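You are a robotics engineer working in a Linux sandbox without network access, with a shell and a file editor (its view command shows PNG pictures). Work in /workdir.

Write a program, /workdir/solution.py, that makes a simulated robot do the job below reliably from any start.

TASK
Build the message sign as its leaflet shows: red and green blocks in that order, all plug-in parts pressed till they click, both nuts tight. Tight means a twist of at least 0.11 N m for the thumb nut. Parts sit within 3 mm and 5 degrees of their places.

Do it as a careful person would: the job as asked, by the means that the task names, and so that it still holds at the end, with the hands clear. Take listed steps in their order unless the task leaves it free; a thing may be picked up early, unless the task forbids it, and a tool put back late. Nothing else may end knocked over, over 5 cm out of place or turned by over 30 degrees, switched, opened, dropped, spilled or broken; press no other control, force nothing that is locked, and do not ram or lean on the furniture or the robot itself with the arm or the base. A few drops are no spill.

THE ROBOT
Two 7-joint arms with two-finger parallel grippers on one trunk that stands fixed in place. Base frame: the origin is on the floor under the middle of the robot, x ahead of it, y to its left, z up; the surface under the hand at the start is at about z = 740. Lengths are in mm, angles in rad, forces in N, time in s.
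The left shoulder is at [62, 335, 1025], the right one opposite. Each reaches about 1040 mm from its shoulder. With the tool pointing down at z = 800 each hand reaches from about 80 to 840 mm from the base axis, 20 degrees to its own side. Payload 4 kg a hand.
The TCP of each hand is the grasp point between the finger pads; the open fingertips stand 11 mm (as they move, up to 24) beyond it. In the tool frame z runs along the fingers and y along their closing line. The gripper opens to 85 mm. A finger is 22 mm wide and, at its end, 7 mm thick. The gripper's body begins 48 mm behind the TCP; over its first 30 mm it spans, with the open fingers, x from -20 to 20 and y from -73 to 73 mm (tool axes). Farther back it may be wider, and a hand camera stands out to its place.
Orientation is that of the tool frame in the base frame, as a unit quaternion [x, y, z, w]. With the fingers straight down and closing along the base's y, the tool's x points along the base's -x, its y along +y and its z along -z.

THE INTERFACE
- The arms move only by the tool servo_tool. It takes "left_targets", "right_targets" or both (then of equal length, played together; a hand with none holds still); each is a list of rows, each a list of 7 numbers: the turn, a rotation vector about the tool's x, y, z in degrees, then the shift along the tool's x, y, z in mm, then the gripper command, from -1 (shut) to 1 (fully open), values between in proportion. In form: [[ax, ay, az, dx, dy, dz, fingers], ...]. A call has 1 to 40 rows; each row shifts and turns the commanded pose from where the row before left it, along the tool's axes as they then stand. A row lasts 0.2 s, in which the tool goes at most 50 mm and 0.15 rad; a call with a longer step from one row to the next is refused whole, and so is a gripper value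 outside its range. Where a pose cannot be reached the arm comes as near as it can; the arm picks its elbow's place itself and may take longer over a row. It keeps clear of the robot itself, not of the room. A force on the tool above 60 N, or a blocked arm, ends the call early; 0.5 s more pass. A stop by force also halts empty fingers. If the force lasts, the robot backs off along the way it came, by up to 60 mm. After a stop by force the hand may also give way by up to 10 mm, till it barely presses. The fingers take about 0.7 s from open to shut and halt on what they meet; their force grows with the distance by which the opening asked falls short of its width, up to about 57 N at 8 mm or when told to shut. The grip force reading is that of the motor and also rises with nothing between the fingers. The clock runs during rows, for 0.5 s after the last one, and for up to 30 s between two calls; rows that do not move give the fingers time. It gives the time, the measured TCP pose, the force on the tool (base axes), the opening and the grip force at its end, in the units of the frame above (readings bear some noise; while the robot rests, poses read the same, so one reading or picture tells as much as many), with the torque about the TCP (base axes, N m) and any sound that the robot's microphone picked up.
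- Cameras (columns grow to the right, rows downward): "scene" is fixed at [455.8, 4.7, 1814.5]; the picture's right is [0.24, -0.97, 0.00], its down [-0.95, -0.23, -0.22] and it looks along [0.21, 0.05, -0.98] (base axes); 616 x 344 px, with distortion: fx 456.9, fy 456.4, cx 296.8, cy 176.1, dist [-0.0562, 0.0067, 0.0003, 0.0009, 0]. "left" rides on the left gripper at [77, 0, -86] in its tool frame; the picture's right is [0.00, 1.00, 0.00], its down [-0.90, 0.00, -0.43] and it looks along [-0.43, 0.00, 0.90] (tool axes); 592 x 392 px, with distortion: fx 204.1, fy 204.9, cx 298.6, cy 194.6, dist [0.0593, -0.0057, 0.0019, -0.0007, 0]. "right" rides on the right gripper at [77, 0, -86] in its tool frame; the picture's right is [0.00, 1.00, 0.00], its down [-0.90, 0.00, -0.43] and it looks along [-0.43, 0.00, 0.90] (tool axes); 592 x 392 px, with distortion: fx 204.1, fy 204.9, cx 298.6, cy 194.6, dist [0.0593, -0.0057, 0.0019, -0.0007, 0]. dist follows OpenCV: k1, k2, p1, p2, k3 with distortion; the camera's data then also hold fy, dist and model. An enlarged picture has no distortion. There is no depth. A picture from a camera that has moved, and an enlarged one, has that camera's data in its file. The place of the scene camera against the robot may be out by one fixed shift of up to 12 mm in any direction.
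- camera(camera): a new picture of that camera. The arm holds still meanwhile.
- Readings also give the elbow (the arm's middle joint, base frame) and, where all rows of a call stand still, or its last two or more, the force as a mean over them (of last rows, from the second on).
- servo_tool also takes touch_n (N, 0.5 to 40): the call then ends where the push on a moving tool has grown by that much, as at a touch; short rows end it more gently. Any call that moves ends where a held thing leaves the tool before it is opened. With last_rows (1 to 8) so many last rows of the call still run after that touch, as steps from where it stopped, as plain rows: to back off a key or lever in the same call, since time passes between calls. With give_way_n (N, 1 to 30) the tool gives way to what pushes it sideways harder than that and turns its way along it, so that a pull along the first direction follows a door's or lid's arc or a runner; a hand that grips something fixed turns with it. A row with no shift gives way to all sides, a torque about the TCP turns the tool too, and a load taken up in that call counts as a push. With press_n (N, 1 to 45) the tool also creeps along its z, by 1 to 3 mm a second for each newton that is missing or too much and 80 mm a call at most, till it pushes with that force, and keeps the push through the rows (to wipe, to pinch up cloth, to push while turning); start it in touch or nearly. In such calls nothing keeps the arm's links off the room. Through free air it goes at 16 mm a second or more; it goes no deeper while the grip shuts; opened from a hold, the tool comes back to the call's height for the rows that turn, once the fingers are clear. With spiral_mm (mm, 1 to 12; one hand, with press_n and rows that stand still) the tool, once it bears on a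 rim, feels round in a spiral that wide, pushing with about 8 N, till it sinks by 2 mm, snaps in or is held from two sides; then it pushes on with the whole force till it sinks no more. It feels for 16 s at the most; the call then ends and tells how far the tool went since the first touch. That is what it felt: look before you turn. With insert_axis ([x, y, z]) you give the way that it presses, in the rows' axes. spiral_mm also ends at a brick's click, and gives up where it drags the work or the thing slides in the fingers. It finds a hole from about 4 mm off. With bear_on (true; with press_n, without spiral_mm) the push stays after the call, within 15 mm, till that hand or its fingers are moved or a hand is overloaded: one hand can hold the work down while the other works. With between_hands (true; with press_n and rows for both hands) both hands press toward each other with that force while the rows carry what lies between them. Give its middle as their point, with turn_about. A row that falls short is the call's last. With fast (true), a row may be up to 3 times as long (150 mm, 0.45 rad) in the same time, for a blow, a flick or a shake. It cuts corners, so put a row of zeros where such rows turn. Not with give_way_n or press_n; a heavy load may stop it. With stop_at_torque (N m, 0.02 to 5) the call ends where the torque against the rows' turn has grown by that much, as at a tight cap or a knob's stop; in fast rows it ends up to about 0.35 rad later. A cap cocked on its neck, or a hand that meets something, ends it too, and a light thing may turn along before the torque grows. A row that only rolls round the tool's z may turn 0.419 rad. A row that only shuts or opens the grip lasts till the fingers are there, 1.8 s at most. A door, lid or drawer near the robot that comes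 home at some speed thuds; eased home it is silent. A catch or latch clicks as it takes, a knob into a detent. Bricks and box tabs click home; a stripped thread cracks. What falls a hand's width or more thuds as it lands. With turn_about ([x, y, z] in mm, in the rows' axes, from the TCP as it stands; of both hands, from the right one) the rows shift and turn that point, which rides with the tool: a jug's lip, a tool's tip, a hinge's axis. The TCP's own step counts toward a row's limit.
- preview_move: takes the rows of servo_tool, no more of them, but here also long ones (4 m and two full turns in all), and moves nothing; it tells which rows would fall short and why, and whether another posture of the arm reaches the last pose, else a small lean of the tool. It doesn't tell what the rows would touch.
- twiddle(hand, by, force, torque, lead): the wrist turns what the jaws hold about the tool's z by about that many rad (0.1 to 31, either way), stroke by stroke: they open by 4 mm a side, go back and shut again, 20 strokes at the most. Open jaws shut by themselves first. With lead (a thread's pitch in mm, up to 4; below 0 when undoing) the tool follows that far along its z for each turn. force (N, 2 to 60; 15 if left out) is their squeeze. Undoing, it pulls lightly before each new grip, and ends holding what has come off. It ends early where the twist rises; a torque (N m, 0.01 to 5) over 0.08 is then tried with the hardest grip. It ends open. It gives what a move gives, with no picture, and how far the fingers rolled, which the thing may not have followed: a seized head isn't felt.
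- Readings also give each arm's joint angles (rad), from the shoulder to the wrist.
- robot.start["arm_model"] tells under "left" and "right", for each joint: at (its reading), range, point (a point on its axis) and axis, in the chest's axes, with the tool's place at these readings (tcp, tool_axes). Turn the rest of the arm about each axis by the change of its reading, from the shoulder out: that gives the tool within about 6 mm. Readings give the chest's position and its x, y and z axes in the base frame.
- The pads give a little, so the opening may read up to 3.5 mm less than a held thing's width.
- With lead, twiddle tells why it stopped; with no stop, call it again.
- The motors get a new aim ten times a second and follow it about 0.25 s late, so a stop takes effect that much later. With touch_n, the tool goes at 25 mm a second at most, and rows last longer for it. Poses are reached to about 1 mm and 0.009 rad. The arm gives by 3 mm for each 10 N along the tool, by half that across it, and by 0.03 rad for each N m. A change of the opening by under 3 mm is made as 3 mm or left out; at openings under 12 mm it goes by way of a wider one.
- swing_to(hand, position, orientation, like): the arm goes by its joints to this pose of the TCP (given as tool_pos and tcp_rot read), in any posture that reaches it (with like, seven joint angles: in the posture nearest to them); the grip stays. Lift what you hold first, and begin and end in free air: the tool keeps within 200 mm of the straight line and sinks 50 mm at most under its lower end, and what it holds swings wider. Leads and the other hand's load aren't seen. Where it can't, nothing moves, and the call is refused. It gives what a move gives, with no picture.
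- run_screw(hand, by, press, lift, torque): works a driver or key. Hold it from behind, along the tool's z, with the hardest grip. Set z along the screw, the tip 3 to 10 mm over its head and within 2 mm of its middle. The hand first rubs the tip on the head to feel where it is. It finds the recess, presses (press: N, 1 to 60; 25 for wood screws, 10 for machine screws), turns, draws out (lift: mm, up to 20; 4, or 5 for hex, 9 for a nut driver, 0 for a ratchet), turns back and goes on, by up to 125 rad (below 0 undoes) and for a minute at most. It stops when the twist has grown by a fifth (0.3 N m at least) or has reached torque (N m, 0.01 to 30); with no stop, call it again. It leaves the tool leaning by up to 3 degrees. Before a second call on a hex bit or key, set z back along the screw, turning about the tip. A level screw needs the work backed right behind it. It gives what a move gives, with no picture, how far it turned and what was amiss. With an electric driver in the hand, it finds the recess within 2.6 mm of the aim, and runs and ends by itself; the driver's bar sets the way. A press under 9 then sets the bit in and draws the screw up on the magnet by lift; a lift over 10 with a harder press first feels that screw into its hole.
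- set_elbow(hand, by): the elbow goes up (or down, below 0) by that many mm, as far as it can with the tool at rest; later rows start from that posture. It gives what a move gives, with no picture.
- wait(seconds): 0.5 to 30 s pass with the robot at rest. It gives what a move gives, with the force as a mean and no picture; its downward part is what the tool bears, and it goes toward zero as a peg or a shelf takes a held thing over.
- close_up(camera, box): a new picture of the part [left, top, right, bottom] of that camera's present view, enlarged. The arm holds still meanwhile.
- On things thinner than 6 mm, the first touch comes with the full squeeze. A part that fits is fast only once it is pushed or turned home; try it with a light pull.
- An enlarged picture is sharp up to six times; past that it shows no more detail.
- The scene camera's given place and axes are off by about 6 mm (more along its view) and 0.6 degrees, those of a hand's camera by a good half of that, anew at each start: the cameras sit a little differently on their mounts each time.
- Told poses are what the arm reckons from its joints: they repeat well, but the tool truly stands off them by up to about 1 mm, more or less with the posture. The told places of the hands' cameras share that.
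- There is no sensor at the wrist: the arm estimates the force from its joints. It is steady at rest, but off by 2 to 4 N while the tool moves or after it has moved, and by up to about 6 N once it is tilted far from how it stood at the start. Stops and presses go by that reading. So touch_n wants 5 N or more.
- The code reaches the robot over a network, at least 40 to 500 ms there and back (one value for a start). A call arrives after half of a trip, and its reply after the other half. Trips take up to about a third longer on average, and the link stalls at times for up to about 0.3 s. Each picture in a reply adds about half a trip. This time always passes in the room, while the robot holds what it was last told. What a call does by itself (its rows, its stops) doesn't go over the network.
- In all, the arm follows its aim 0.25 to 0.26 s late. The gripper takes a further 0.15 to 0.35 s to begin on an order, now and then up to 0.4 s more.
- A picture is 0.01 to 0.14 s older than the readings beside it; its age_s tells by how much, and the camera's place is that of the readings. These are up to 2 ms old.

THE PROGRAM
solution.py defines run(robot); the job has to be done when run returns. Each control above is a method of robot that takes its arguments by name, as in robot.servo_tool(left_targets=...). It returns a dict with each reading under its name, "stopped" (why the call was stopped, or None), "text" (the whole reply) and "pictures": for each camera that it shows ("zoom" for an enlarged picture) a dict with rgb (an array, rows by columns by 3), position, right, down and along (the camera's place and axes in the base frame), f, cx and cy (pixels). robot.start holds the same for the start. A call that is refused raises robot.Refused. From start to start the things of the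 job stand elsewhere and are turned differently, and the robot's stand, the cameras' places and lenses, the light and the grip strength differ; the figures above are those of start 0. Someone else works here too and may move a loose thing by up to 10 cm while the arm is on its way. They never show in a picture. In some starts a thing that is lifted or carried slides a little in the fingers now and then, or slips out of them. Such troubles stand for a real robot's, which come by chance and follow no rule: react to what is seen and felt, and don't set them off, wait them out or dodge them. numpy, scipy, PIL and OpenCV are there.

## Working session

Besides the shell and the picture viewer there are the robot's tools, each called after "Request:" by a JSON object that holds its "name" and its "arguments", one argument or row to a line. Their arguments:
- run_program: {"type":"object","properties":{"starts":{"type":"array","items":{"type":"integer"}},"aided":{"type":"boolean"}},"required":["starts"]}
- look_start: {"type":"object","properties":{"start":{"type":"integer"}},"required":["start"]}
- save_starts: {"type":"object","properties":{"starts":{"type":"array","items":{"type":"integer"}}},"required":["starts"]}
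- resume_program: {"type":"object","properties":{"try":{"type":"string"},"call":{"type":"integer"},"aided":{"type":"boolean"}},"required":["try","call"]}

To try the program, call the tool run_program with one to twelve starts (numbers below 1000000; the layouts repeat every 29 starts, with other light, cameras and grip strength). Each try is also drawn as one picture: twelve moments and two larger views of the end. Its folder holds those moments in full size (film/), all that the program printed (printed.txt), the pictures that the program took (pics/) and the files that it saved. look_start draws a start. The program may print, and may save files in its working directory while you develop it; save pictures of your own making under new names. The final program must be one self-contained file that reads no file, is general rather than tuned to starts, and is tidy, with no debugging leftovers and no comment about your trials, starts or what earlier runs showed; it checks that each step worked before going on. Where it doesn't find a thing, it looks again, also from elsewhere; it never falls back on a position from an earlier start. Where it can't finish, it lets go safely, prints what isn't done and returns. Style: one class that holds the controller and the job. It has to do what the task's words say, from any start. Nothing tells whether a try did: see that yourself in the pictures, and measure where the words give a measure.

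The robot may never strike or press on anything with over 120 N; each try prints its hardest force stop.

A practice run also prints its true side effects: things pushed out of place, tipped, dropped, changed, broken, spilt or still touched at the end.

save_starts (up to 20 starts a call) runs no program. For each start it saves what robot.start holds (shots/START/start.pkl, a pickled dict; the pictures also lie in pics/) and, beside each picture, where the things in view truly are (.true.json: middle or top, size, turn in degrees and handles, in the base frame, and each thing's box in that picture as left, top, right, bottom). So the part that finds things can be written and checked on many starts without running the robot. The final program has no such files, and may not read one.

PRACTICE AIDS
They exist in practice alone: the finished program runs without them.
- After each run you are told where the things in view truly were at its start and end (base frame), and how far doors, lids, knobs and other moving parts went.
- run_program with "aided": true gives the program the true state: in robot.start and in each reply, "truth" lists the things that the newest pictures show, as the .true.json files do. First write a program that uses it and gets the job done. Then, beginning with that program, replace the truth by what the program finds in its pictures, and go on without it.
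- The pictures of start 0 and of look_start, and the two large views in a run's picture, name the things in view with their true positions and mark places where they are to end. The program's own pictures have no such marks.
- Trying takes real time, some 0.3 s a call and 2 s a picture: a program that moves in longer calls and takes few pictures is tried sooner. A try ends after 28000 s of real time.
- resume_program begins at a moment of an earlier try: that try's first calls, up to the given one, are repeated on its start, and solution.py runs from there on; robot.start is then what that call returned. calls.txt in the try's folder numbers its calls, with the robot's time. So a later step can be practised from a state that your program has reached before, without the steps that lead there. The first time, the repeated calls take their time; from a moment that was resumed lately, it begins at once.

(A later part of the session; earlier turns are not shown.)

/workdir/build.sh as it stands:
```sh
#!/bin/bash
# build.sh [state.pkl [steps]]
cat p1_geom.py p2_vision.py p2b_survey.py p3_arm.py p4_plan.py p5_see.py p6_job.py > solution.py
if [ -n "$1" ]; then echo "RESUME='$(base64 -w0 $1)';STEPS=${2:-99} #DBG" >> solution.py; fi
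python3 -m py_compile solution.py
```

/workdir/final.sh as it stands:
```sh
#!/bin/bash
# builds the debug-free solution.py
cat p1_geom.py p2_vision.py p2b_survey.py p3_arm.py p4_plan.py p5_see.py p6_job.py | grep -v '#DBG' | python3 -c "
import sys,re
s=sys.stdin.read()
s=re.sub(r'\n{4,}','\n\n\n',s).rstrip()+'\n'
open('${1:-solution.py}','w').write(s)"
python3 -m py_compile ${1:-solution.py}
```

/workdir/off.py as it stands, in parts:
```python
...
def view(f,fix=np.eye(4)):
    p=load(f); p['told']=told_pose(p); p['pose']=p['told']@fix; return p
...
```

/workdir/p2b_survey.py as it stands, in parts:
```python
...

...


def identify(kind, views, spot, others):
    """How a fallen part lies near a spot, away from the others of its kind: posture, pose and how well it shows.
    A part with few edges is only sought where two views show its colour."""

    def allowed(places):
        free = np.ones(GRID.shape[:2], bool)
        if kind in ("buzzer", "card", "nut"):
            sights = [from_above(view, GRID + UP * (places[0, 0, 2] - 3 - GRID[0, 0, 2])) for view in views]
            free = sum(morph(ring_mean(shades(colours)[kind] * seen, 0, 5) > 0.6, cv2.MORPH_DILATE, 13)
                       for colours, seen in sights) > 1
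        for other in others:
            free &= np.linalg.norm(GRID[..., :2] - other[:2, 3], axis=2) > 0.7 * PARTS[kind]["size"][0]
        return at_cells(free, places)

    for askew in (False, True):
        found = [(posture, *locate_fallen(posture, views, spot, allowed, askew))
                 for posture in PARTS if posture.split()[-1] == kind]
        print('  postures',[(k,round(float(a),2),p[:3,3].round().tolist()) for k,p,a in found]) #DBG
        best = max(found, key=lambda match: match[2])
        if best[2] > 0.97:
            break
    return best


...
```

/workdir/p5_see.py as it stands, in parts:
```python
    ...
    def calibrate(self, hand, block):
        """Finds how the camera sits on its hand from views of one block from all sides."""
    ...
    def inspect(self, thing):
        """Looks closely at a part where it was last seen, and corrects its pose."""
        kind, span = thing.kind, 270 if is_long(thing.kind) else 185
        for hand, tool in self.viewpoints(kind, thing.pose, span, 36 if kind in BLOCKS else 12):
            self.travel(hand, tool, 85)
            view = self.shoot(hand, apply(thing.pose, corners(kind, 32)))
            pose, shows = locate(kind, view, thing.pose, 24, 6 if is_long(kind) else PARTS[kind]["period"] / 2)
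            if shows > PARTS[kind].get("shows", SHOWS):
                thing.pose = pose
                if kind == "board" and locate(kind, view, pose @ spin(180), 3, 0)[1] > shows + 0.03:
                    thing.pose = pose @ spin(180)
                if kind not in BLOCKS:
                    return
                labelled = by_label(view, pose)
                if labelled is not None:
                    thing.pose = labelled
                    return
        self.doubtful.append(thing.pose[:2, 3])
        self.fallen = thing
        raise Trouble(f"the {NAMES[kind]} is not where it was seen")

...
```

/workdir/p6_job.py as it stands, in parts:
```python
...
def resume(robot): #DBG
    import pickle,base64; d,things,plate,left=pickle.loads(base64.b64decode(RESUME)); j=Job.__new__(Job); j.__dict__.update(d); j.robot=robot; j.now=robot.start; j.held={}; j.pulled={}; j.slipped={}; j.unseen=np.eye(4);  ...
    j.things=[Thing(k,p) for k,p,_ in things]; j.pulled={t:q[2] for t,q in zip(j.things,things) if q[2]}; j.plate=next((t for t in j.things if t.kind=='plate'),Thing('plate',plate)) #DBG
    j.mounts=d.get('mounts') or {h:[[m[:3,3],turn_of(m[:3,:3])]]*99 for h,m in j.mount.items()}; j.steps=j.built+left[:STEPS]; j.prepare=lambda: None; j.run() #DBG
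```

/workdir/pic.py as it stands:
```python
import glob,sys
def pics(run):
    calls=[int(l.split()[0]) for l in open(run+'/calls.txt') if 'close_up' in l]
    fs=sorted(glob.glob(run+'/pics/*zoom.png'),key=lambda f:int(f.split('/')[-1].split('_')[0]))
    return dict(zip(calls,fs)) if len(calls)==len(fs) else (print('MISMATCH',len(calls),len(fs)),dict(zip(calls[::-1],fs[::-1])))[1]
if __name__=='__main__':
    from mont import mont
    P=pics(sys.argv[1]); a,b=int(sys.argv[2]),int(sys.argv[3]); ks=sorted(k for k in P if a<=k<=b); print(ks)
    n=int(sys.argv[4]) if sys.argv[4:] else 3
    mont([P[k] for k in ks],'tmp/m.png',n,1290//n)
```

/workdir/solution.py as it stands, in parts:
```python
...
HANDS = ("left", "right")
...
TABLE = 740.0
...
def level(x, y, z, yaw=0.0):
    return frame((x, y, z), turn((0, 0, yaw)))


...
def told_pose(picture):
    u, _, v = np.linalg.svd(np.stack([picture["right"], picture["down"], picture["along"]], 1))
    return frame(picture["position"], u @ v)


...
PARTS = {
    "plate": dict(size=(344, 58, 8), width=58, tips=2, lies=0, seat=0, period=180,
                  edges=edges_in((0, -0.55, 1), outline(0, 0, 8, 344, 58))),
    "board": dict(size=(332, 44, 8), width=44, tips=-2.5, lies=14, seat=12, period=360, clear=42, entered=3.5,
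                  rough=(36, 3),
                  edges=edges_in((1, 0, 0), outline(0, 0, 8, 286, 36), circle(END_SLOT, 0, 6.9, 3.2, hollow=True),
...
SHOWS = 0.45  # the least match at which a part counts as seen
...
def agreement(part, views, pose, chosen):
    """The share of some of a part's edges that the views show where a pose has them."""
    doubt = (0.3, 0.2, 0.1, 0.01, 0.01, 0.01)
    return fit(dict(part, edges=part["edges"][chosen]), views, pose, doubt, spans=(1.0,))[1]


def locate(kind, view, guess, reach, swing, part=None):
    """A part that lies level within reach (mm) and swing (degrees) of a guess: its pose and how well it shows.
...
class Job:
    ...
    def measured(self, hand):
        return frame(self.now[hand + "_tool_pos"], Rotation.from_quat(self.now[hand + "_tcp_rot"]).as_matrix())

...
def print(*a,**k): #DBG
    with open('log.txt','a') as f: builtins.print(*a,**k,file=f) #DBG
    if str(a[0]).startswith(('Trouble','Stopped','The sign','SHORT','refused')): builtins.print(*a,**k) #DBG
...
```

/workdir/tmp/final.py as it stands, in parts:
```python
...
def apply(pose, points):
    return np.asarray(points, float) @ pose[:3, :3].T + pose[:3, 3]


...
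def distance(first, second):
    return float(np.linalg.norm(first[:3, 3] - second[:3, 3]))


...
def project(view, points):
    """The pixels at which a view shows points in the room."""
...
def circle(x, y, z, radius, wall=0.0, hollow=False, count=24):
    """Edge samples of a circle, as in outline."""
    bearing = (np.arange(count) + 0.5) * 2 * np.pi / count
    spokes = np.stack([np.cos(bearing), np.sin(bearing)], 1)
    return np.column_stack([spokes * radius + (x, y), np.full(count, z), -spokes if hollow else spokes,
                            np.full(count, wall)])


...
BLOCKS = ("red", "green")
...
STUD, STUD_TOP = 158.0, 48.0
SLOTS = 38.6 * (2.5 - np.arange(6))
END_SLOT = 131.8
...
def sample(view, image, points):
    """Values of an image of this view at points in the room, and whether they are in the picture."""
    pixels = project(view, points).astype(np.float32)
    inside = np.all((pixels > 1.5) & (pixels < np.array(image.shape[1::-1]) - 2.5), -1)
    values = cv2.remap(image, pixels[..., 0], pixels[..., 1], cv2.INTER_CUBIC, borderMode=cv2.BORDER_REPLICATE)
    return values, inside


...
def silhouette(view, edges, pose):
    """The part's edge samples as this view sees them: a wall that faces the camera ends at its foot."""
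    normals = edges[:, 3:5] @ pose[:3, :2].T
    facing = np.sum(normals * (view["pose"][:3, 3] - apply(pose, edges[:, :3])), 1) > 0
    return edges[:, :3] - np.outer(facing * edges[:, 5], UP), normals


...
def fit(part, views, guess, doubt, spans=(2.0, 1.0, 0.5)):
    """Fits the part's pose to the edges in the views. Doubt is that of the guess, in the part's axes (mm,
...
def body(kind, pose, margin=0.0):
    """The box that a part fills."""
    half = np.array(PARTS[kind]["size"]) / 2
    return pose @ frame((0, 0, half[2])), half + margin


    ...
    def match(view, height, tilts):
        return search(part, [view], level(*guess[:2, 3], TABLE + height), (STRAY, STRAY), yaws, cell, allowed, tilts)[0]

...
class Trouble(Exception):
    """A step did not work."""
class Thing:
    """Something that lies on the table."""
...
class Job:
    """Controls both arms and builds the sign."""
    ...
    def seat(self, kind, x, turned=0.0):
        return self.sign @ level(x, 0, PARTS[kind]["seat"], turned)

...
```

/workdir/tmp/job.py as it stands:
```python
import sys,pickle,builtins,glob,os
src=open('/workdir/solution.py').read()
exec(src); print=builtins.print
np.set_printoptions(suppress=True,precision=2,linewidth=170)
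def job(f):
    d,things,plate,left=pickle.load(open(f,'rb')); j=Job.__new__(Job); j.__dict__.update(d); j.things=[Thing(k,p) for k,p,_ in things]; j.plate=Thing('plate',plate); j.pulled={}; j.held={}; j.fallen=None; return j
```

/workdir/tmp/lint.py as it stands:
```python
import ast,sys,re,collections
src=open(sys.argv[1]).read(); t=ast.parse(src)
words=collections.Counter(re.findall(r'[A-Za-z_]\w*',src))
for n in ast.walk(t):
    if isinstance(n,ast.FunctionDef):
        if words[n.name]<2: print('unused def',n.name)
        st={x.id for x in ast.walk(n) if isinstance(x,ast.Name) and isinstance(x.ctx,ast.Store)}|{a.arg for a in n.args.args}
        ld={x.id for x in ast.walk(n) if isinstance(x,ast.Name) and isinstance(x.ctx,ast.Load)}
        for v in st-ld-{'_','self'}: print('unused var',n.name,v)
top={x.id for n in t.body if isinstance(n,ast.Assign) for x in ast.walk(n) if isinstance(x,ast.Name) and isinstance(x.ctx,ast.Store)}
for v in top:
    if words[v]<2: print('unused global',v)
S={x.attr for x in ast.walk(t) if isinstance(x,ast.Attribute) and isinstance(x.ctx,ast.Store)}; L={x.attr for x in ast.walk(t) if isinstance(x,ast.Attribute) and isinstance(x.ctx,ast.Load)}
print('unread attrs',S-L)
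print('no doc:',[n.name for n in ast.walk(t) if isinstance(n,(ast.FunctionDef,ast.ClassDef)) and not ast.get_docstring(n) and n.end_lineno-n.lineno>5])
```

```bash
cd /workdir && python3 - <<'EOF'
s=open('p2b_survey.py').read()
old='''def identify(kind, views, spot, others):'''
new='''def shows_hole(views, pose):
    """Whether a nut shows its hole, and so lies upside down."""
    part = PARTS["overturned nut"]
    return agreement(part, views, pose, np.linalg.norm(part["edges"][:, :2], axis=1) < 5) > 0.6


def identify(kind, views, spot, others):'''
assert s.count(old)==1
open('p2b_survey.py','w').write(s.replace(old,new))
EOF
grep -n "for askew in" -B2 -A10 p2b_survey.py; grep -n "def inspect" -A26 p5_see.py | grep DBG; cat px
./build.sh && cat > tmp/hole.py <<'EOF'
import sys,glob,json
sys.path.insert(0,'.')
from solution import *
import solution as S
from pic import pics
def load(f):
    c=json.load(open(f[:-4]+'.json')); v=dict(rgb=cv2.imread(f)[...,::-1].copy(),f=c['f'],cx=c['cx'],cy=c['cy'])
    v['told']=v['pose']=told_pose(c); return v
def middle(v,z):
    h,w=v['rgb'].shape[:2]; r=v['pose'][:3,:3]@[(w/2-v['cx'])/v['f'],(h/2-v['cy'])/v['f'],1]
    return v['pose'][:3,3]+r*(z-v['pose'][2,3])/r[2]
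if __name__=='__main__':
  part=PARTS['overturned nut']; hole=np.linalg.norm(part["edges"][:, :2], axis=1) < 5
  for run in sorted(glob.glob('runs/08[67]_*')):
    out=[]
    for k,f in pics(run).items():
        if k<350: continue
        c=json.load(open(f[:-4]+'.json'))
        if not 880<c['position'][2]<945: continue
        v=load(f); m=middle(v,750)
        if abs(np.linalg.norm(m-v['pose'][:3,3])-190)>20: continue
        pose,shows=locate('nut',v,level(*m[:2],TABLE),24,0)
        if shows>SHOWS: out.append('%d:%.2f/%.2f'%(k,shows,agreement(part,[v],pose,hole)))
    print(run[-3:],*out,flush=True)
EOF
timeout 400 python3 tmp/hole.py
```

```text
113-        return at_cells(free, places)
114-
115:    for askew in (False, True):
116-        found = [(posture, *locate_fallen(posture, views, spot, allowed, askew))
117-                 for posture in PARTS if posture.split()[-1] == kind]
118-        print('  postures',[(k,round(float(a),2),p[:3,3].round().tolist()) for k,p,a in found]) #DBG
119-        best = max(found, key=lambda match: match[2])
120-        if best[2] > 0.97:
121-            break
122-    return best
123-
124-
125-def read_strip(view, scale):
#!/bin/bash
cd /workdir; PYTHONPATH=/workdir:$PYTHONPATH python3 "$@"
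```

```bash
cd /workdir && tail -24 log.txt; ls runs/087_start180/pics | head -30 | tr '\n' ' '
```

```text
  locate nut 0.2 0.19 [ 745.4 -317.6  740. ] 0.0
  locate nut 0.07 0.0 [ 632.2 -146.8  740. ] 0.0
  locate nut 0.22 0.28 [570.5 -41.3 740. ] 0.0
  locate nut 0.23 0.2 [569.  -42.2 740. ] 0.0
  locate nut 0.84 0.91 [ 504.6 -206.8  740.1] 0.0
  locate nut 0.87 0.8 [ 505.2 -208.9  739.8] 0.0
  locate nut 0.12 0.0 [676.7 103.4 740. ] 0.0
  locate nut 0.72 0.5 [671.6 106.7 740. ] -0.0
  locate nut 0.87 0.86 [ 649.1 -458.3  740. ] 0.0
  locate nut 0.83 0.88 [ 648.  -458.3  740.2] 0.0
  locate nut 0.14 0.16 [ 715.4 -233.9  740. ] 0.0
  locate nut 0.55 0.39 [ 700.5 -198.6  740. ] 0.0
189 691:0.84/0.00 699:0.80/0.00 721:0.50/0.00 727:0.86/0.00 730:0.83/0.00
  locate nut 0.17 0.22 [550.4 -49.8 740. ] 0.0
  locate nut 0.06 0.0 [528.  -45.1 740. ] 0.0
  locate nut 0.83 0.39 [ 549.  -290.9  740. ] 0.0
  locate nut 0.82 0.61 [ 549.3 -291.4  739.8] 0.0
  locate nut 0.19 0.0 [626.6  69.8 740. ] 0.0
  locate nut 0.79 0.39 [599.4  84.5 740. ] 0.0
  locate nut 0.81 0.39 [ 579.1 -409.6  740. ] 0.0
  locate nut 0.83 0.41 [ 580.1 -410.4  739.9] -0.0
  locate nut 0.15 0.0 [ 647.  -259.8  740. ] 0.0
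  locate nut 0.71 0.38 [ 634.4 -230.8  740. ] 0.0
190 414:0.61/0.00
000_left.json 000_left.png 000_right.json 000_right.png 000_scene.json 000_scene.png 008_zoom.json 008_zoom.png 010_zoom.json 010_zoom.png 013_zoom.json 013_zoom.png 015_zoom.json 015_zoom.png 020_zoom.json 020_zoom.png 023_zoom.json 023_zoom.png 025_zoom.json 025_zoom.png 031_zoom.json 031_zoom.png 034_zoom.json 034_zoom.png 036_zoom.json 036_zoom.png 039_zoom.json 039_zoom.png 042_zoom.json 042_zoom.png 
```

```bash
cd /workdir && grep -E '^1[6-9][0-9]( |$)' log.txt | tail -24
```

```text
167 533:0.83/0.00 536:0.70/0.00 553:0.87/0.00 560:0.83/0.00 594:0.75/0.00 597:0.80/0.00
168 476:0.78/0.00 479:0.70/0.00 502:0.80/0.00 505:0.58/0.00 523:0.83/0.00 526:0.83/0.00
169 486:0.73/0.00 508:0.45/0.00 514:0.56/0.00 517:0.78/0.00
170 505:0.73/0.00 508:0.70/0.00 547:0.69/0.00 564:0.80/0.00 598:0.73/0.00 601:0.77/0.00
171 524:0.47/0.00 527:0.78/0.21 551:0.66/0.00 578:0.61/0.00 581:0.78/0.00
172 523:0.45/0.00 526:0.81/0.00 550:0.77/0.00 580:0.78/0.00 598:0.47/0.00 601:0.64/0.00 622:0.48/0.00
173 637:0.77/0.00 640:0.79/0.00 673:0.58/0.00 679:0.84/0.00 696:0.73/0.00 703:0.61/0.00 724:0.50/0.00 730:0.69/0.00 733:0.70/0.00
174 497:0.78/0.00 500:0.78/0.00 517:0.80/0.00 524:0.77/0.00 551:0.81/0.00 554:0.78/0.00
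175 400:0.83/0.00 403:0.66/0.00 420:0.84/0.00 427:0.69/0.00 453:0.78/0.00 456:0.70/0.00 477:0.47/0.00 483:0.81/0.00 486:0.69/0.00
176 456:0.75/0.00 463:0.73/0.00 491:0.67/0.00 515:0.69/0.00 518:0.82/0.00
177 470:0.72/0.00 473:0.77/0.00 490:0.69/0.00 497:0.81/0.00 525:0.72/0.00 529:0.70/0.00 545:0.73/0.00 548:0.78/0.00 569:0.45/0.00
178
179 426:0.80/0.00
180 502:0.75/0.00 505:0.67/0.00 528:0.47/0.00 530:0.78/0.00 533:0.75/0.00 583:0.78/1.00 589:0.64/1.00 722:0.83/1.00 728:0.73/1.00 870:0.81/1.00 876:0.73/1.00 1009:0.77/1.00 1015:0.83/1.00 1048:0.77/1.00 1054:0.77/1.00 1192:0.75/1.00 1198:0.70/1.00
181 456:0.70/0.00 459:0.71/0.00 476:0.81/0.00 483:0.67/0.00 504:0.50/0.00 510:0.78/0.00 513:0.82/0.00 535:0.55/0.00
182 462:0.84/0.00 465:0.80/0.00 488:0.80/0.00 491:0.78/0.00 518:0.73/0.00 521:0.73/0.00 538:0.84/0.00 541:0.76/0.00
183 453:0.66/0.00 474:0.56/0.00 479:0.81/0.00 500:0.81/0.00 521:0.48/0.00
184 534:0.72/0.00 537:0.67/0.00 554:0.50/0.00 583:0.47/0.00 589:0.52/0.00 592:0.80/0.00
185 430:0.81/0.00 433:0.83/0.00 456:0.83/0.00 459:0.84/0.00
186 507:0.52/0.00 510:0.79/0.00 527:0.55/0.00 534:0.45/0.00 557:0.47/0.00 563:0.59/0.00 566:0.75/0.00
187 389:0.53/0.00 392:0.58/0.00 415:0.50/0.00 417:0.52/0.00 420:0.58/0.00 441:0.45/0.00
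188 415:0.62/0.00 418:0.73/0.00 435:0.58/0.00 442:0.81/0.00 469:0.62/0.00 472:0.66/0.00 499:0.45/0.00
189 691:0.84/0.00 699:0.80/0.00 721:0.50/0.00 727:0.86/0.00 730:0.83/0.00
190 414:0.61/0.00
```

Request:
{"name": "save_starts", "arguments": {
  "starts": [180]
}}

```text
shots/180: start.pkl, pics/000_scene.true.json, pics/000_right.true.json, pics/000_left.true.json
```

```bash
cd /workdir && python3 - <<'EOF'
s=open('p2b_survey.py').read()
old="""        best = max(found, key=lambda match: match[2])
        if best[2] > 0.97:
"""
new="""        if any(posture == "overturned nut" and shows_hole(views, pose) for posture, pose, _ in found):
            found = [match for match in found if match[0] != "nut"]
        best = max(found, key=lambda match: match[2])
        if best[2] > 0.97:
"""
assert s.count(old)==1
open('p2b_survey.py','w').write(s.replace(old,new))
s=open('p5_see.py').read()
old="""                thing.pose = pose
                if kind == "board" and locate("""
new="""                thing.pose = pose
                if kind == "nut" and shows_hole([view], pose):
                    self.fallen = thing
                    raise Trouble("the thumb nut lies upside down")
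                if kind == "board" and locate("""
assert s.count(old)==1
open('p5_see.py','w').write(s.replace(old,new))
EOF
./build.sh; sed -n '439p;459p' p6_job.py | cut -c200-; cat > tmp/mk180.py <<'EOF'
exec(open('tmp/job.py').read())
import json,time
from pic import pics
def load(f):
    c=json.load(open(f[:-4]+'.json')); v=dict(rgb=cv2.imread(f)[...,::-1].copy(),f=c['f'],cx=c['cx'],cy=c['cy'])
    v['told']=v['pose']=told_pose(c); return v
def middle(v,z):
    h,w=v['rgb'].shape[:2]; r=v['pose'][:3,:3]@[(w/2-v['cx'])/v['f'],(h/2-v['cy'])/v['f'],1]
    return v['pose'][:3,3]+r*(z-v['pose'][2,3])/r[2]
class R: start=pickle.load(open('shots/180/start.pkl','rb'))
j=Job(R); P=pics('runs/087_start180'); fs=list(P.values())
for hand,sl in (('right',slice(8,16)),('left',slice(16,24))):
    vs=[load(f) for f in fs[sl]]; print([middle(v,754).round() for v in vs])
    for kind in BLOCKS:
        it=iter(vs); k=Job(R); k.calibration_poses=lambda *a:vs; k.travel=lambda *a:None; k.shoot=lambda *a:next(it)
        if k.calibrate(hand,Thing(kind,level(*middle(vs[0],754)[:2],TABLE))): j.fix[hand]=k.fix[hand]; print(hand,kind,k.fix[hand][:3,3]); break
order='green red red green red red'.split()
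j.steps=[("plate", 0), ("board", 0), *zip(order, SLOTS), ("buzzer", END_SLOT), ("card", -END_SLOT),("surround", 0), ("window", 0), ("bezel", 0), ("nut", STUD), ("nut", -STUD)]
j.built=j.steps[:-1]; j.sign=level(537,-99,TABLE,95.3); j.unknown=np.zeros((1,3))
pickle.dump(({k:v for k,v in j.__dict__.items() if k not in('fallen','slipped','borrowed','grasp','robot','now','things','plate','pulled','held')},[],j.sign,j.steps[-1:]),open('tmp/s180.pkl','wb'))
for calls in ((543,545,547),(1025,1027,1029)):
    vs=[load(P[c]) for c in calls]
    for v in vs: v['pose']=v['told']@j.fix['right']; v['boxes']=[body(k,j.seat(k,x),1.5) for k,x in j.built]
    spot=level(*np.mean([middle(v,750) for v in vs],0)[:2],TABLE); t=time.time()
    r=identify('nut',vs,spot,[j.seat('nut',STUD)]); print(calls,r[0],r[1][:3,3],r[1][2,:3],r[2],time.time()-t)
EOF
ls shots/180 2>/dev/null
```

```text
pulled.get(t)) for t in self.things],self.plate.pose,left),open(f'state_{self.robot.count}.pkl','wb')) #DBG
 j.unseen=np.eye(4); j.fallen=None; j.borrowed=None; j.pulled_for=None #DBG
pics
start.pkl
```

```bash
cd /workdir && timeout 500 ./px tmp/mk180.py
```

```text
[array([ 572., -432.,  754.]), array([ 571., -431.,  754.]), array([ 572., -424.,  754.]), array([ 574., -424.,  754.]), array([ 570., -426.,  754.]), array([ 563., -422.,  754.]), array([ 566., -421.,  754.]), array([ 567., -422.,  754.])]
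calib right 8 [   1.02    2.73   -0.1    -0.14   -0.1    -0.1   568.96 -423.78  -18.24] 0.3 0.1
right red [ 1.02  2.73 -0.1 ]
[array([560., 285., 754.]), array([565., 283., 754.]), array([566., 289., 754.]), array([568., 289., 754.]), array([563., 287., 754.]), array([558., 290., 754.]), array([561., 291., 754.]), array([562., 289., 754.])]
calib left 8 [  2.6    1.7   -0.97  -0.15   0.15   0.02 560.3  288.33  41.09] 0.3 0.15
left red [ 2.6   1.7  -0.97]
  postures [('nut', 0.54, [452.0, -385.0, 740.0]), ('overturned nut', 0.47, [452.0, -385.0, 740.0]), ('toppled nut', 0.41, [451.0, -385.0, 740.0])]
  postures [('nut', 0.54, [452.0, -385.0, 740.0]), ('overturned nut', 0.5, [452.0, -386.0, 741.0]), ('toppled nut', 0.43, [450.0, -383.0, 742.0])]
(543, 545, 547) nut [ 451.89 -385.45  740.  ] [-0.  0.  1.] 0.5395833333333333 90.40714120864868
  postures [('nut', 0.61, [607.0, 35.0, 740.0]), ('overturned nut', 0.53, [607.0, 35.0, 740.0]), ('toppled nut', 0.46, [607.0, 35.0, 740.0])]
  postures [('nut', 0.67, [607.0, 36.0, 739.0]), ('overturned nut', 0.54, [611.0, 35.0, 740.0]), ('toppled nut', 0.46, [607.0, 35.0, 740.0])]
(1025, 1027, 1029) nut [607.18  35.52 739.04] [-0.02  0.02  1.  ] 0.6666666666666666 93.09444403648376
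```

```bash
cd /workdir && cat > tmp/dbg180.py <<'EOF'
exec(open('tmp/mk180.py').read().split('class R')[0])
j=job('tmp/s180.pkl'); P=pics('runs/087_start180')
part=PARTS['overturned nut']; hole=np.linalg.norm(part["edges"][:, :2], axis=1) < 5
tiles=[]
for calls,g in (((543,545,547),(452,-385.4)),((1025,1027,1029),(607,35.5))):
    vs=[load(P[c]) for c in calls]; g=level(*g,TABLE); row=[]
    for v in vs:
        v['pose']=v['told']@j.fix['right']
        pose,shows=locate('overturned nut',v,g,8,0)
        print('  px',round(distance(v['pose'],g)/v['f'],2),pose[:2,3],round(shows,2),'hole',agreement(part,[v],pose,hole),'outer',agreement(part,[v],pose,~hole),'at g',agreement(part,[v],g,hole))
        c=project(v,apply(g,(0,0,10))); M=np.float32([[8,0,150-8*c[0]],[0,8,150-8*c[1]]])
        im=cv2.warpAffine(v['rgb'][...,::-1],M,(300,300),flags=cv2.INTER_CUBIC)
        for q in project(v,apply(g,silhouette(v,part['edges'],g)[0])): cv2.circle(im,tuple(int(x) for x in M@[*q,1]),1,(255,0,0),-1)
        row.append(im)
    tiles.append(np.hstack(row))
    for k in ('nut','overturned nut'): print(k,fit(PARTS[k],vs,g,(3,3,0.4,0.1,0.1,3),(2.4,1.6,0.6))[1])
    print('hole all',agreement(part,vs,g,hole))
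cv2.imwrite('tmp/m.png',np.vstack(tiles))
EOF
./px tmp/dbg180.py | grep -v locate
```

```text
  px 0.9 [ 451.26 -385.27] 0.43 hole 0.125 outer 0.53125 at g 0.4166666666666667
  px 0.86 [ 452.06 -385.65] 0.47 hole 0.25 outer 0.546875 at g 0.4166666666666667
  px 0.92 [ 451.9  -385.24] 0.4 hole 0.0 outer 0.546875 at g 0.0
nut 0.484375
overturned nut 0.4166666666666667
hole all 0.2638888888888889
  px 0.83 [606.54  34.91] 0.52 hole 0.5 outer 0.53125 at g 0.5
  px 0.84 [607.19  34.84] 0.51 hole 0.4583333333333333 outer 0.53125 at g 0.5
  px 0.89 [607.92  35.45] 0.47 hole 0.20833333333333334 outer 0.546875 at g 0.5833333333333334
nut 0.5520833333333334
overturned nut 0.4772727272727273
hole all 0.5277777777777778
```

View /workdir/tmp/m.png

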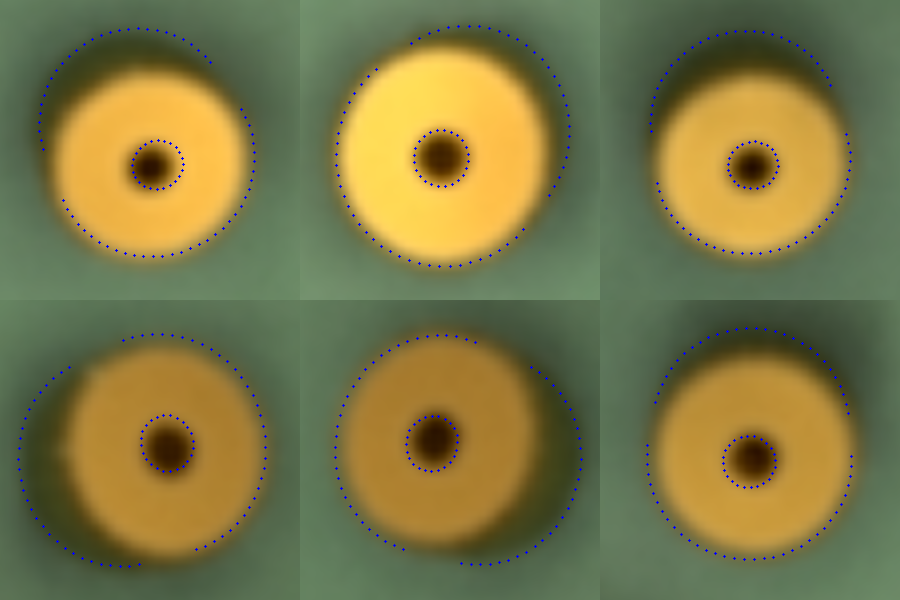

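```bash
cd /workdir && python3 - <<'EOF'
s=open('p2b_survey.py').read()
old=s[s.index('def shows_hole'):s.index('def identify')]
new='''def shows_hole(view, pose):
    """Whether a nut has a dark spot in its bright top, and so lies upside down."""
    rings = apply(pose, [circle(0, 0, 15, radius)[:, :3] for radius in (0.7, 2, 6.5)])
    red = sample(view, np.float32(view["rgb"][..., 0]), rings)[0]
    RATIOS.append(red[:2].min() / max(red[2].min(),1)) #DBG
    return red[:2].min() < 0.6 * red[2].min()


RATIOS=[] #DBG
'''
s=s.replace(old,new)
old="""        if any(posture == "overturned nut" and shows_hole(views, pose) for posture, pose, _ in found):
            found = [match for match in found if match[0] != "nut"]
        best = max(found, key=lambda match: match[2])
"""
new="""        best = max(found, key=lambda match: match[2])
        if best[0] in ("nut", "overturned nut") and sum(shows_hole(view, best[1]) for view in views) > 1:
            return "overturned nut", best[1], 1.0
"""
assert s.count(old)==1
open('p2b_survey.py','w').write(s.replace(old,new))
s=open('p5_see.py').read()
open('p5_see.py','w').write(s.replace('shows_hole([view], pose)','shows_hole(view, pose)'))
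EOF
./build.sh; cat > tmp/hole.py <<'EOF'
exec(open('tmp/mk180.py').read().split('class R')[0])
j=job('tmp/s180.pkl'); P=pics('runs/087_start180')
for calls,g in (((543,545,547),(452,-385.4)),((1025,1027,1029),(607,35.5))):
    for c in calls:
        v=load(P[c]); v['pose']=v['told']@j.fix['right']; print('# wide',c,shows_hole(v,level(*g,TABLE)),round(RATIOS[-1],2))
for run in sorted(glob.glob('runs/08[34567]_*')):
    out=[]
    for k,f in pics(run).items():
        if k<350: continue
        c=json.load(open(f[:-4]+'.json'))
        if not 880<c['position'][2]<945: continue
        v=load(f); m=middle(v,750)
        if abs(np.linalg.norm(m-v['pose'][:3,3])-190)>20: continue
        pose,shows=locate('nut',v,level(*m[:2],TABLE),24,0)
        if shows>0.38: shows_hole(v,pose); out.append((round(float(RATIOS[-1]),2),k))
    print('#',run[5:],len(out),sorted(out)[:14 if '180' in run else 2],flush=True)
EOF
timeout 500 ./px tmp/hole.py | grep '^#'
```

```text
# wide 543 True 0.19
# wide 545 True 0.25
# wide 547 True 0.2
# wide 1025 True 0.31
# wide 1027 True 0.26
# wide 1029 True 0.28
# 083_start155 6 [(1.0, 620), (1.03, 534)]
# 083_start156 4 [(1.0, 412), (1.0, 444)]
# 083_start157 8 [(1.0, 583), (1.0, 628)]
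# 083_start158 4 [(1.02, 448), (1.03, 399)]
# 083_start159 7 [(1.0, 422), (1.01, 476)]
# 083_start160 0 []
# 083_start161 0 []
# 083_start162 0 []
# 083_start163 7 [(1.0, 450), (1.0, 495)]
# 083_start164 8 [(1.0, 553), (1.0, 644)]
# 083_start165 7 [(1.0, 542), (1.01, 539)]
# 083_start166 5 [(1.0, 549), (1.02, 512)]
# 084_start160 6 [(0.99, 604), (1.0, 648)]
# 084_start161 8 [(0.99, 452), (1.0, 508)]
# 084_start162 5 [(1.01, 583), (1.02, 523)]
# 084_start164 5 [(1.0, 458), (1.01, 507)]
# 085_start161 0 []
# 086_start167 7 [(1.0, 536), (1.0, 553)]
# 086_start168 8 [(0.99, 526), (1.02, 479)]
# 086_start169 6 [(0.99, 540), (1.0, 508)]
# 086_start170 6 [(1.0, 508), (1.0, 547)]
# 086_start171 7 [(0.99, 527), (1.0, 581)]
# 086_start172 9 [(0.99, 526), (1.0, 580)]
# 086_start173 10 [(0.99, 640), (1.01, 679)]
# 086_start174 6 [(1.0, 497), (1.0, 554)]
# 086_start175 9 [(0.97, 400), (1.0, 420)]
# 086_start176 7 [(1.0, 518), (1.02, 485)]
# 086_start177 10 [(1.0, 473), (1.01, 548)]
# 086_start178 3 [(1.03, 551), (1.03, 577)]
# 087_start179 5 [(1.0, 486), (1.02, 447)]
# 087_start180 17 [(0.2, 1015), (0.2, 1198), (0.21, 589), (0.21, 728), (0.21, 876), (0.21, 1054), (0.39, 583), (0.4, 870), (0.42, 1048), (0.42, 1192), (0.43, 722), (0.43, 1009), (1.02, 502), (1.04, 533)]
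# 087_start181 8 [(1.0, 459), (1.0, 513)]
# 087_start182 8 [(1.0, 541), (1.01, 462)]
# 087_start183 8 [(1.0, 453), (1.0, 474)]
# 087_start184 8 [(1.0, 592), (1.01, 534)]
# 087_start185 5 [(1.0, 433), (1.0, 459)]
# 087_start186 8 [(0.99, 510), (0.99, 566)]
# 087_start187 6 [(1.0, 417), (1.03, 441)]
# 087_start188 7 [(1.0, 418), (1.0, 499)]
# 087_start189 6 [(1.0, 691), (1.0, 730)]
# 087_start190 5 [(1.0, 414), (1.03, 411)]
```

```bash
cd /workdir && sed -i 's/red\[:2\].min() < 0.6 \* red/red[:2].min() < 0.7 * red/' p2b_survey.py && sed -i '/RATIOS/d' p2b_survey.py && python3 - <<'EOF'
s=open('/workdir/p6_job.py').read()
old="j.prepare=lambda: None; j.run()"
assert s.count(old)==1
s=s.replace(old,"j.prepare=lambda: None; j.aim=j.aim if things else {h:j.measured(h) for h in HANDS}; j.touched.update(HANDS); j.run()")
open('/workdir/p6_job.py','w').write(s)
EOF
./build.sh tmp/s180.pkl && grep -n "def shows_hole" -A9 solution.py
```

```text
635:def shows_hole(view, pose):
636-    """Whether a nut has a dark spot in its bright top, and so lies upside down."""
637-    rings = apply(pose, [circle(0, 0, 15, radius)[:, :3] for radius in (0.7, 2, 6.5)])
638-    red = sample(view, np.float32(view["rgb"][..., 0]), rings)[0]
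639-    return red[:2].min() < 0.7 * red[2].min()
640-
641-
642-def identify(kind, views, spot, others):
643-    """How a fallen part lies near a spot, away from the others of its kind: posture, pose and how well it shows.
644-    A part with few edges is only sought where two views show its colour."""
```

Request:
{"name": "resume_program", "arguments": {
  "try": "087_start180",
  "call": 565
}}

```text
start 180: the program ran to its end; ended at 1570 s after 154 calls; force stops 0; side effects: none; picture: runs/089_start180/film.png
truly, at the start (base frame, mm): sign back plate middle [538.0, -100.0, 764.0], turned -85.0 degrees; driver board middle [423.0, 68.0, 758.0], turned -81.0 degrees; sign surround middle [394.0, -294.0, 752.0], turned -97.0 degrees; sign window middle [748.0, 109.0, 755.0], turned -94.0 degrees; sign bezel middle [678.0, -285.0, 756.0], turned -88.0 degrees; green dot matrix block middle [521.0, 174.0, 747.0], turned -32.0 degrees; red dot matrix block middle [560.0, 288.0, 747.0], turned -139.0 degrees; red dot matrix block middle [570.0, -424.0, 747.0], turned -108.0 degrees; green dot matrix block middle [497.0, -402.0, 747.0], turned 121.0 degrees; red dot matrix block middle [658.0, 92.0, 747.0], turned 11.0 degrees; red dot matrix block middle [413.0, 323.0, 747.0], turned -49.0 degrees; controller card middle [658.0, -59.0, 747.0], turned -145.0 degrees; buzzer middle [610.0, -277.0, 748.0], turned -124.0 degrees; thumb nut middle [599.0, -486.0, 747.0], turned -8.0 degrees; thumb nut middle [408.0, -507.0, 747.0], turned -18.0 degrees; parts rest middle [423.0, 68.0, 747.0], turned -81.0 degrees
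truly, at the end (base frame, mm): sign back plate middle [536.0, -100.0, 764.0], turned -85.0 degrees; driver board middle [536.0, -100.0, 756.0], turned -85.0 degrees; sign surround middle [536.0, -99.0, 760.0], turned -85.0 degrees; sign window middle [536.0, -99.0, 773.0], turned -85.0 degrees; sign bezel middle [536.0, -100.0, 777.0], turned -85.0 degrees; green dot matrix block middle [527.0, -3.0, 762.0], turned -85.0 degrees; red dot matrix block middle [534.0, -80.0, 762.0], turned 95.0 degrees; red dot matrix block middle [541.0, -158.0, 762.0], turned -85.0 degrees; green dot matrix block middle [538.0, -119.0, 762.0], turned -85.0 degrees; red dot matrix block middle [531.0, -42.0, 762.0], turned -85.0 degrees; red dot matrix block middle [545.0, -196.0, 762.0], turned -85.0 degrees; controller card middle [548.0, -231.0, 762.0], turned -85.0 degrees; buzzer middle [524.0, 32.0, 762.0], turned -29.0 degrees; thumb nut middle [522.0, 58.0, 787.0], turned 51.0 degrees; thumb nut middle [550.0, -257.0, 787.0], turned -91.0 degrees; power lead middle [519.0, -625.0, 743.0]
Trouble: no thumb nut is in sight.
Trouble: the thumb nut lies upside down.
The sign is built.
```

```bash
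cd /workdir && grep -E "postures|Trouble|pick|tw " runs/089_start180/log.txt | cut -c1-200; ./final.sh && diff tmp/bak6/solution.py solution.py; python3 tmp/lint.py solution.py; awk 'length>120' solution.py; grep -cE 'DBG|RESUME|pickle|open\(' solution.py; mkdir -p tmp/bak7 && cp p*.py solution.py tmp/bak7/; md5sum solution.py
```

```text
Trouble: no thumb nut is in sight.
Trouble: the thumb nut lies upside down.
  postures [('nut', 0.7, [613.0, 36.0, 740.0]), ('overturned nut', 0.78, [613.0, 36.0, 740.0]), ('toppled nut', 0.4, [612.0, 36.0, 740.0])]
pick overturned nut left 7.5 30 [-0.2  0.7 -0.1] None
  postures [('nut', 0.36, [624.0, 9.0, 740.0]), ('overturned nut', 0.31, [624.0, 9.0, 740.0]), ('toppled nut', 0.68, [623.0, 7.0, 740.0])]
  postures [('nut', 0.36, [624.0, 9.0, 740.0]), ('overturned nut', 0.34, [627.0, 7.0, 740.0]), ('toppled nut', 0.72, [621.0, 8.0, 738.0])]
pick toppled nut left 8.8 15 [ 0.5 -0.1 -0.1] None
pick toppled nut right 7.3 30 [-0.2 -0.3 -0.1] None
  postures [('nut', 0.69, [624.0, -11.0, 740.0]), ('overturned nut', 0.52, [624.0, -11.0, 740.0]), ('toppled nut', 0.37, [624.0, -10.0, 740.0])]
  postures [('nut', 0.69, [624.0, -11.0, 740.0]), ('overturned nut', 0.52, [624.0, -11.0, 740.0]), ('toppled nut', 0.4, [621.0, -12.0, 739.0])]
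pick nut right 10.0 0 [-0.  -0.   0.3] None
  tw [ 550.5 -257.4  811.1] [-0.7, -0.7, -2.0] ['strokes: 5']
  tw [ 550.1 -257.   809.3] [-1.8, 0.0, -2.3] ['strokes: 6']
  tw [ 550.1 -257.3  809.4] [-0.8, -0.1, -2.5] ['strokes: 4', 'stopped: the twist at the wrist rose to the torque asked for']
630a631,637
> def shows_hole(view, pose):
>     """Whether a nut has a dark spot in its bright top, and so lies upside down."""
>     rings = apply(pose, [circle(0, 0, 15, radius)[:, :3] for radius in (0.7, 2, 6.5)])
>     red = sample(view, np.float32(view["rgb"][..., 0]), rings)[0]
>     return red[:2].min() < 0.7 * red[2].min()
> 
> 
648a656,657
>         if best[0] in ("nut", "overturned nut") and sum(shows_hole(view, best[1]) for view in views) > 1:
>             return "overturned nut", best[1], 1.0
1298a1308,1310
>                 if kind == "nut" and shows_hole(view, pose):
>                     self.fallen = thing
>                     raise Trouble("the thumb nut lies upside down")
unread attrs set()
no doc: ['allowed', '__init__']
0
99d6c196e4a8fb785a6629d02ad6f386  solution.py
```

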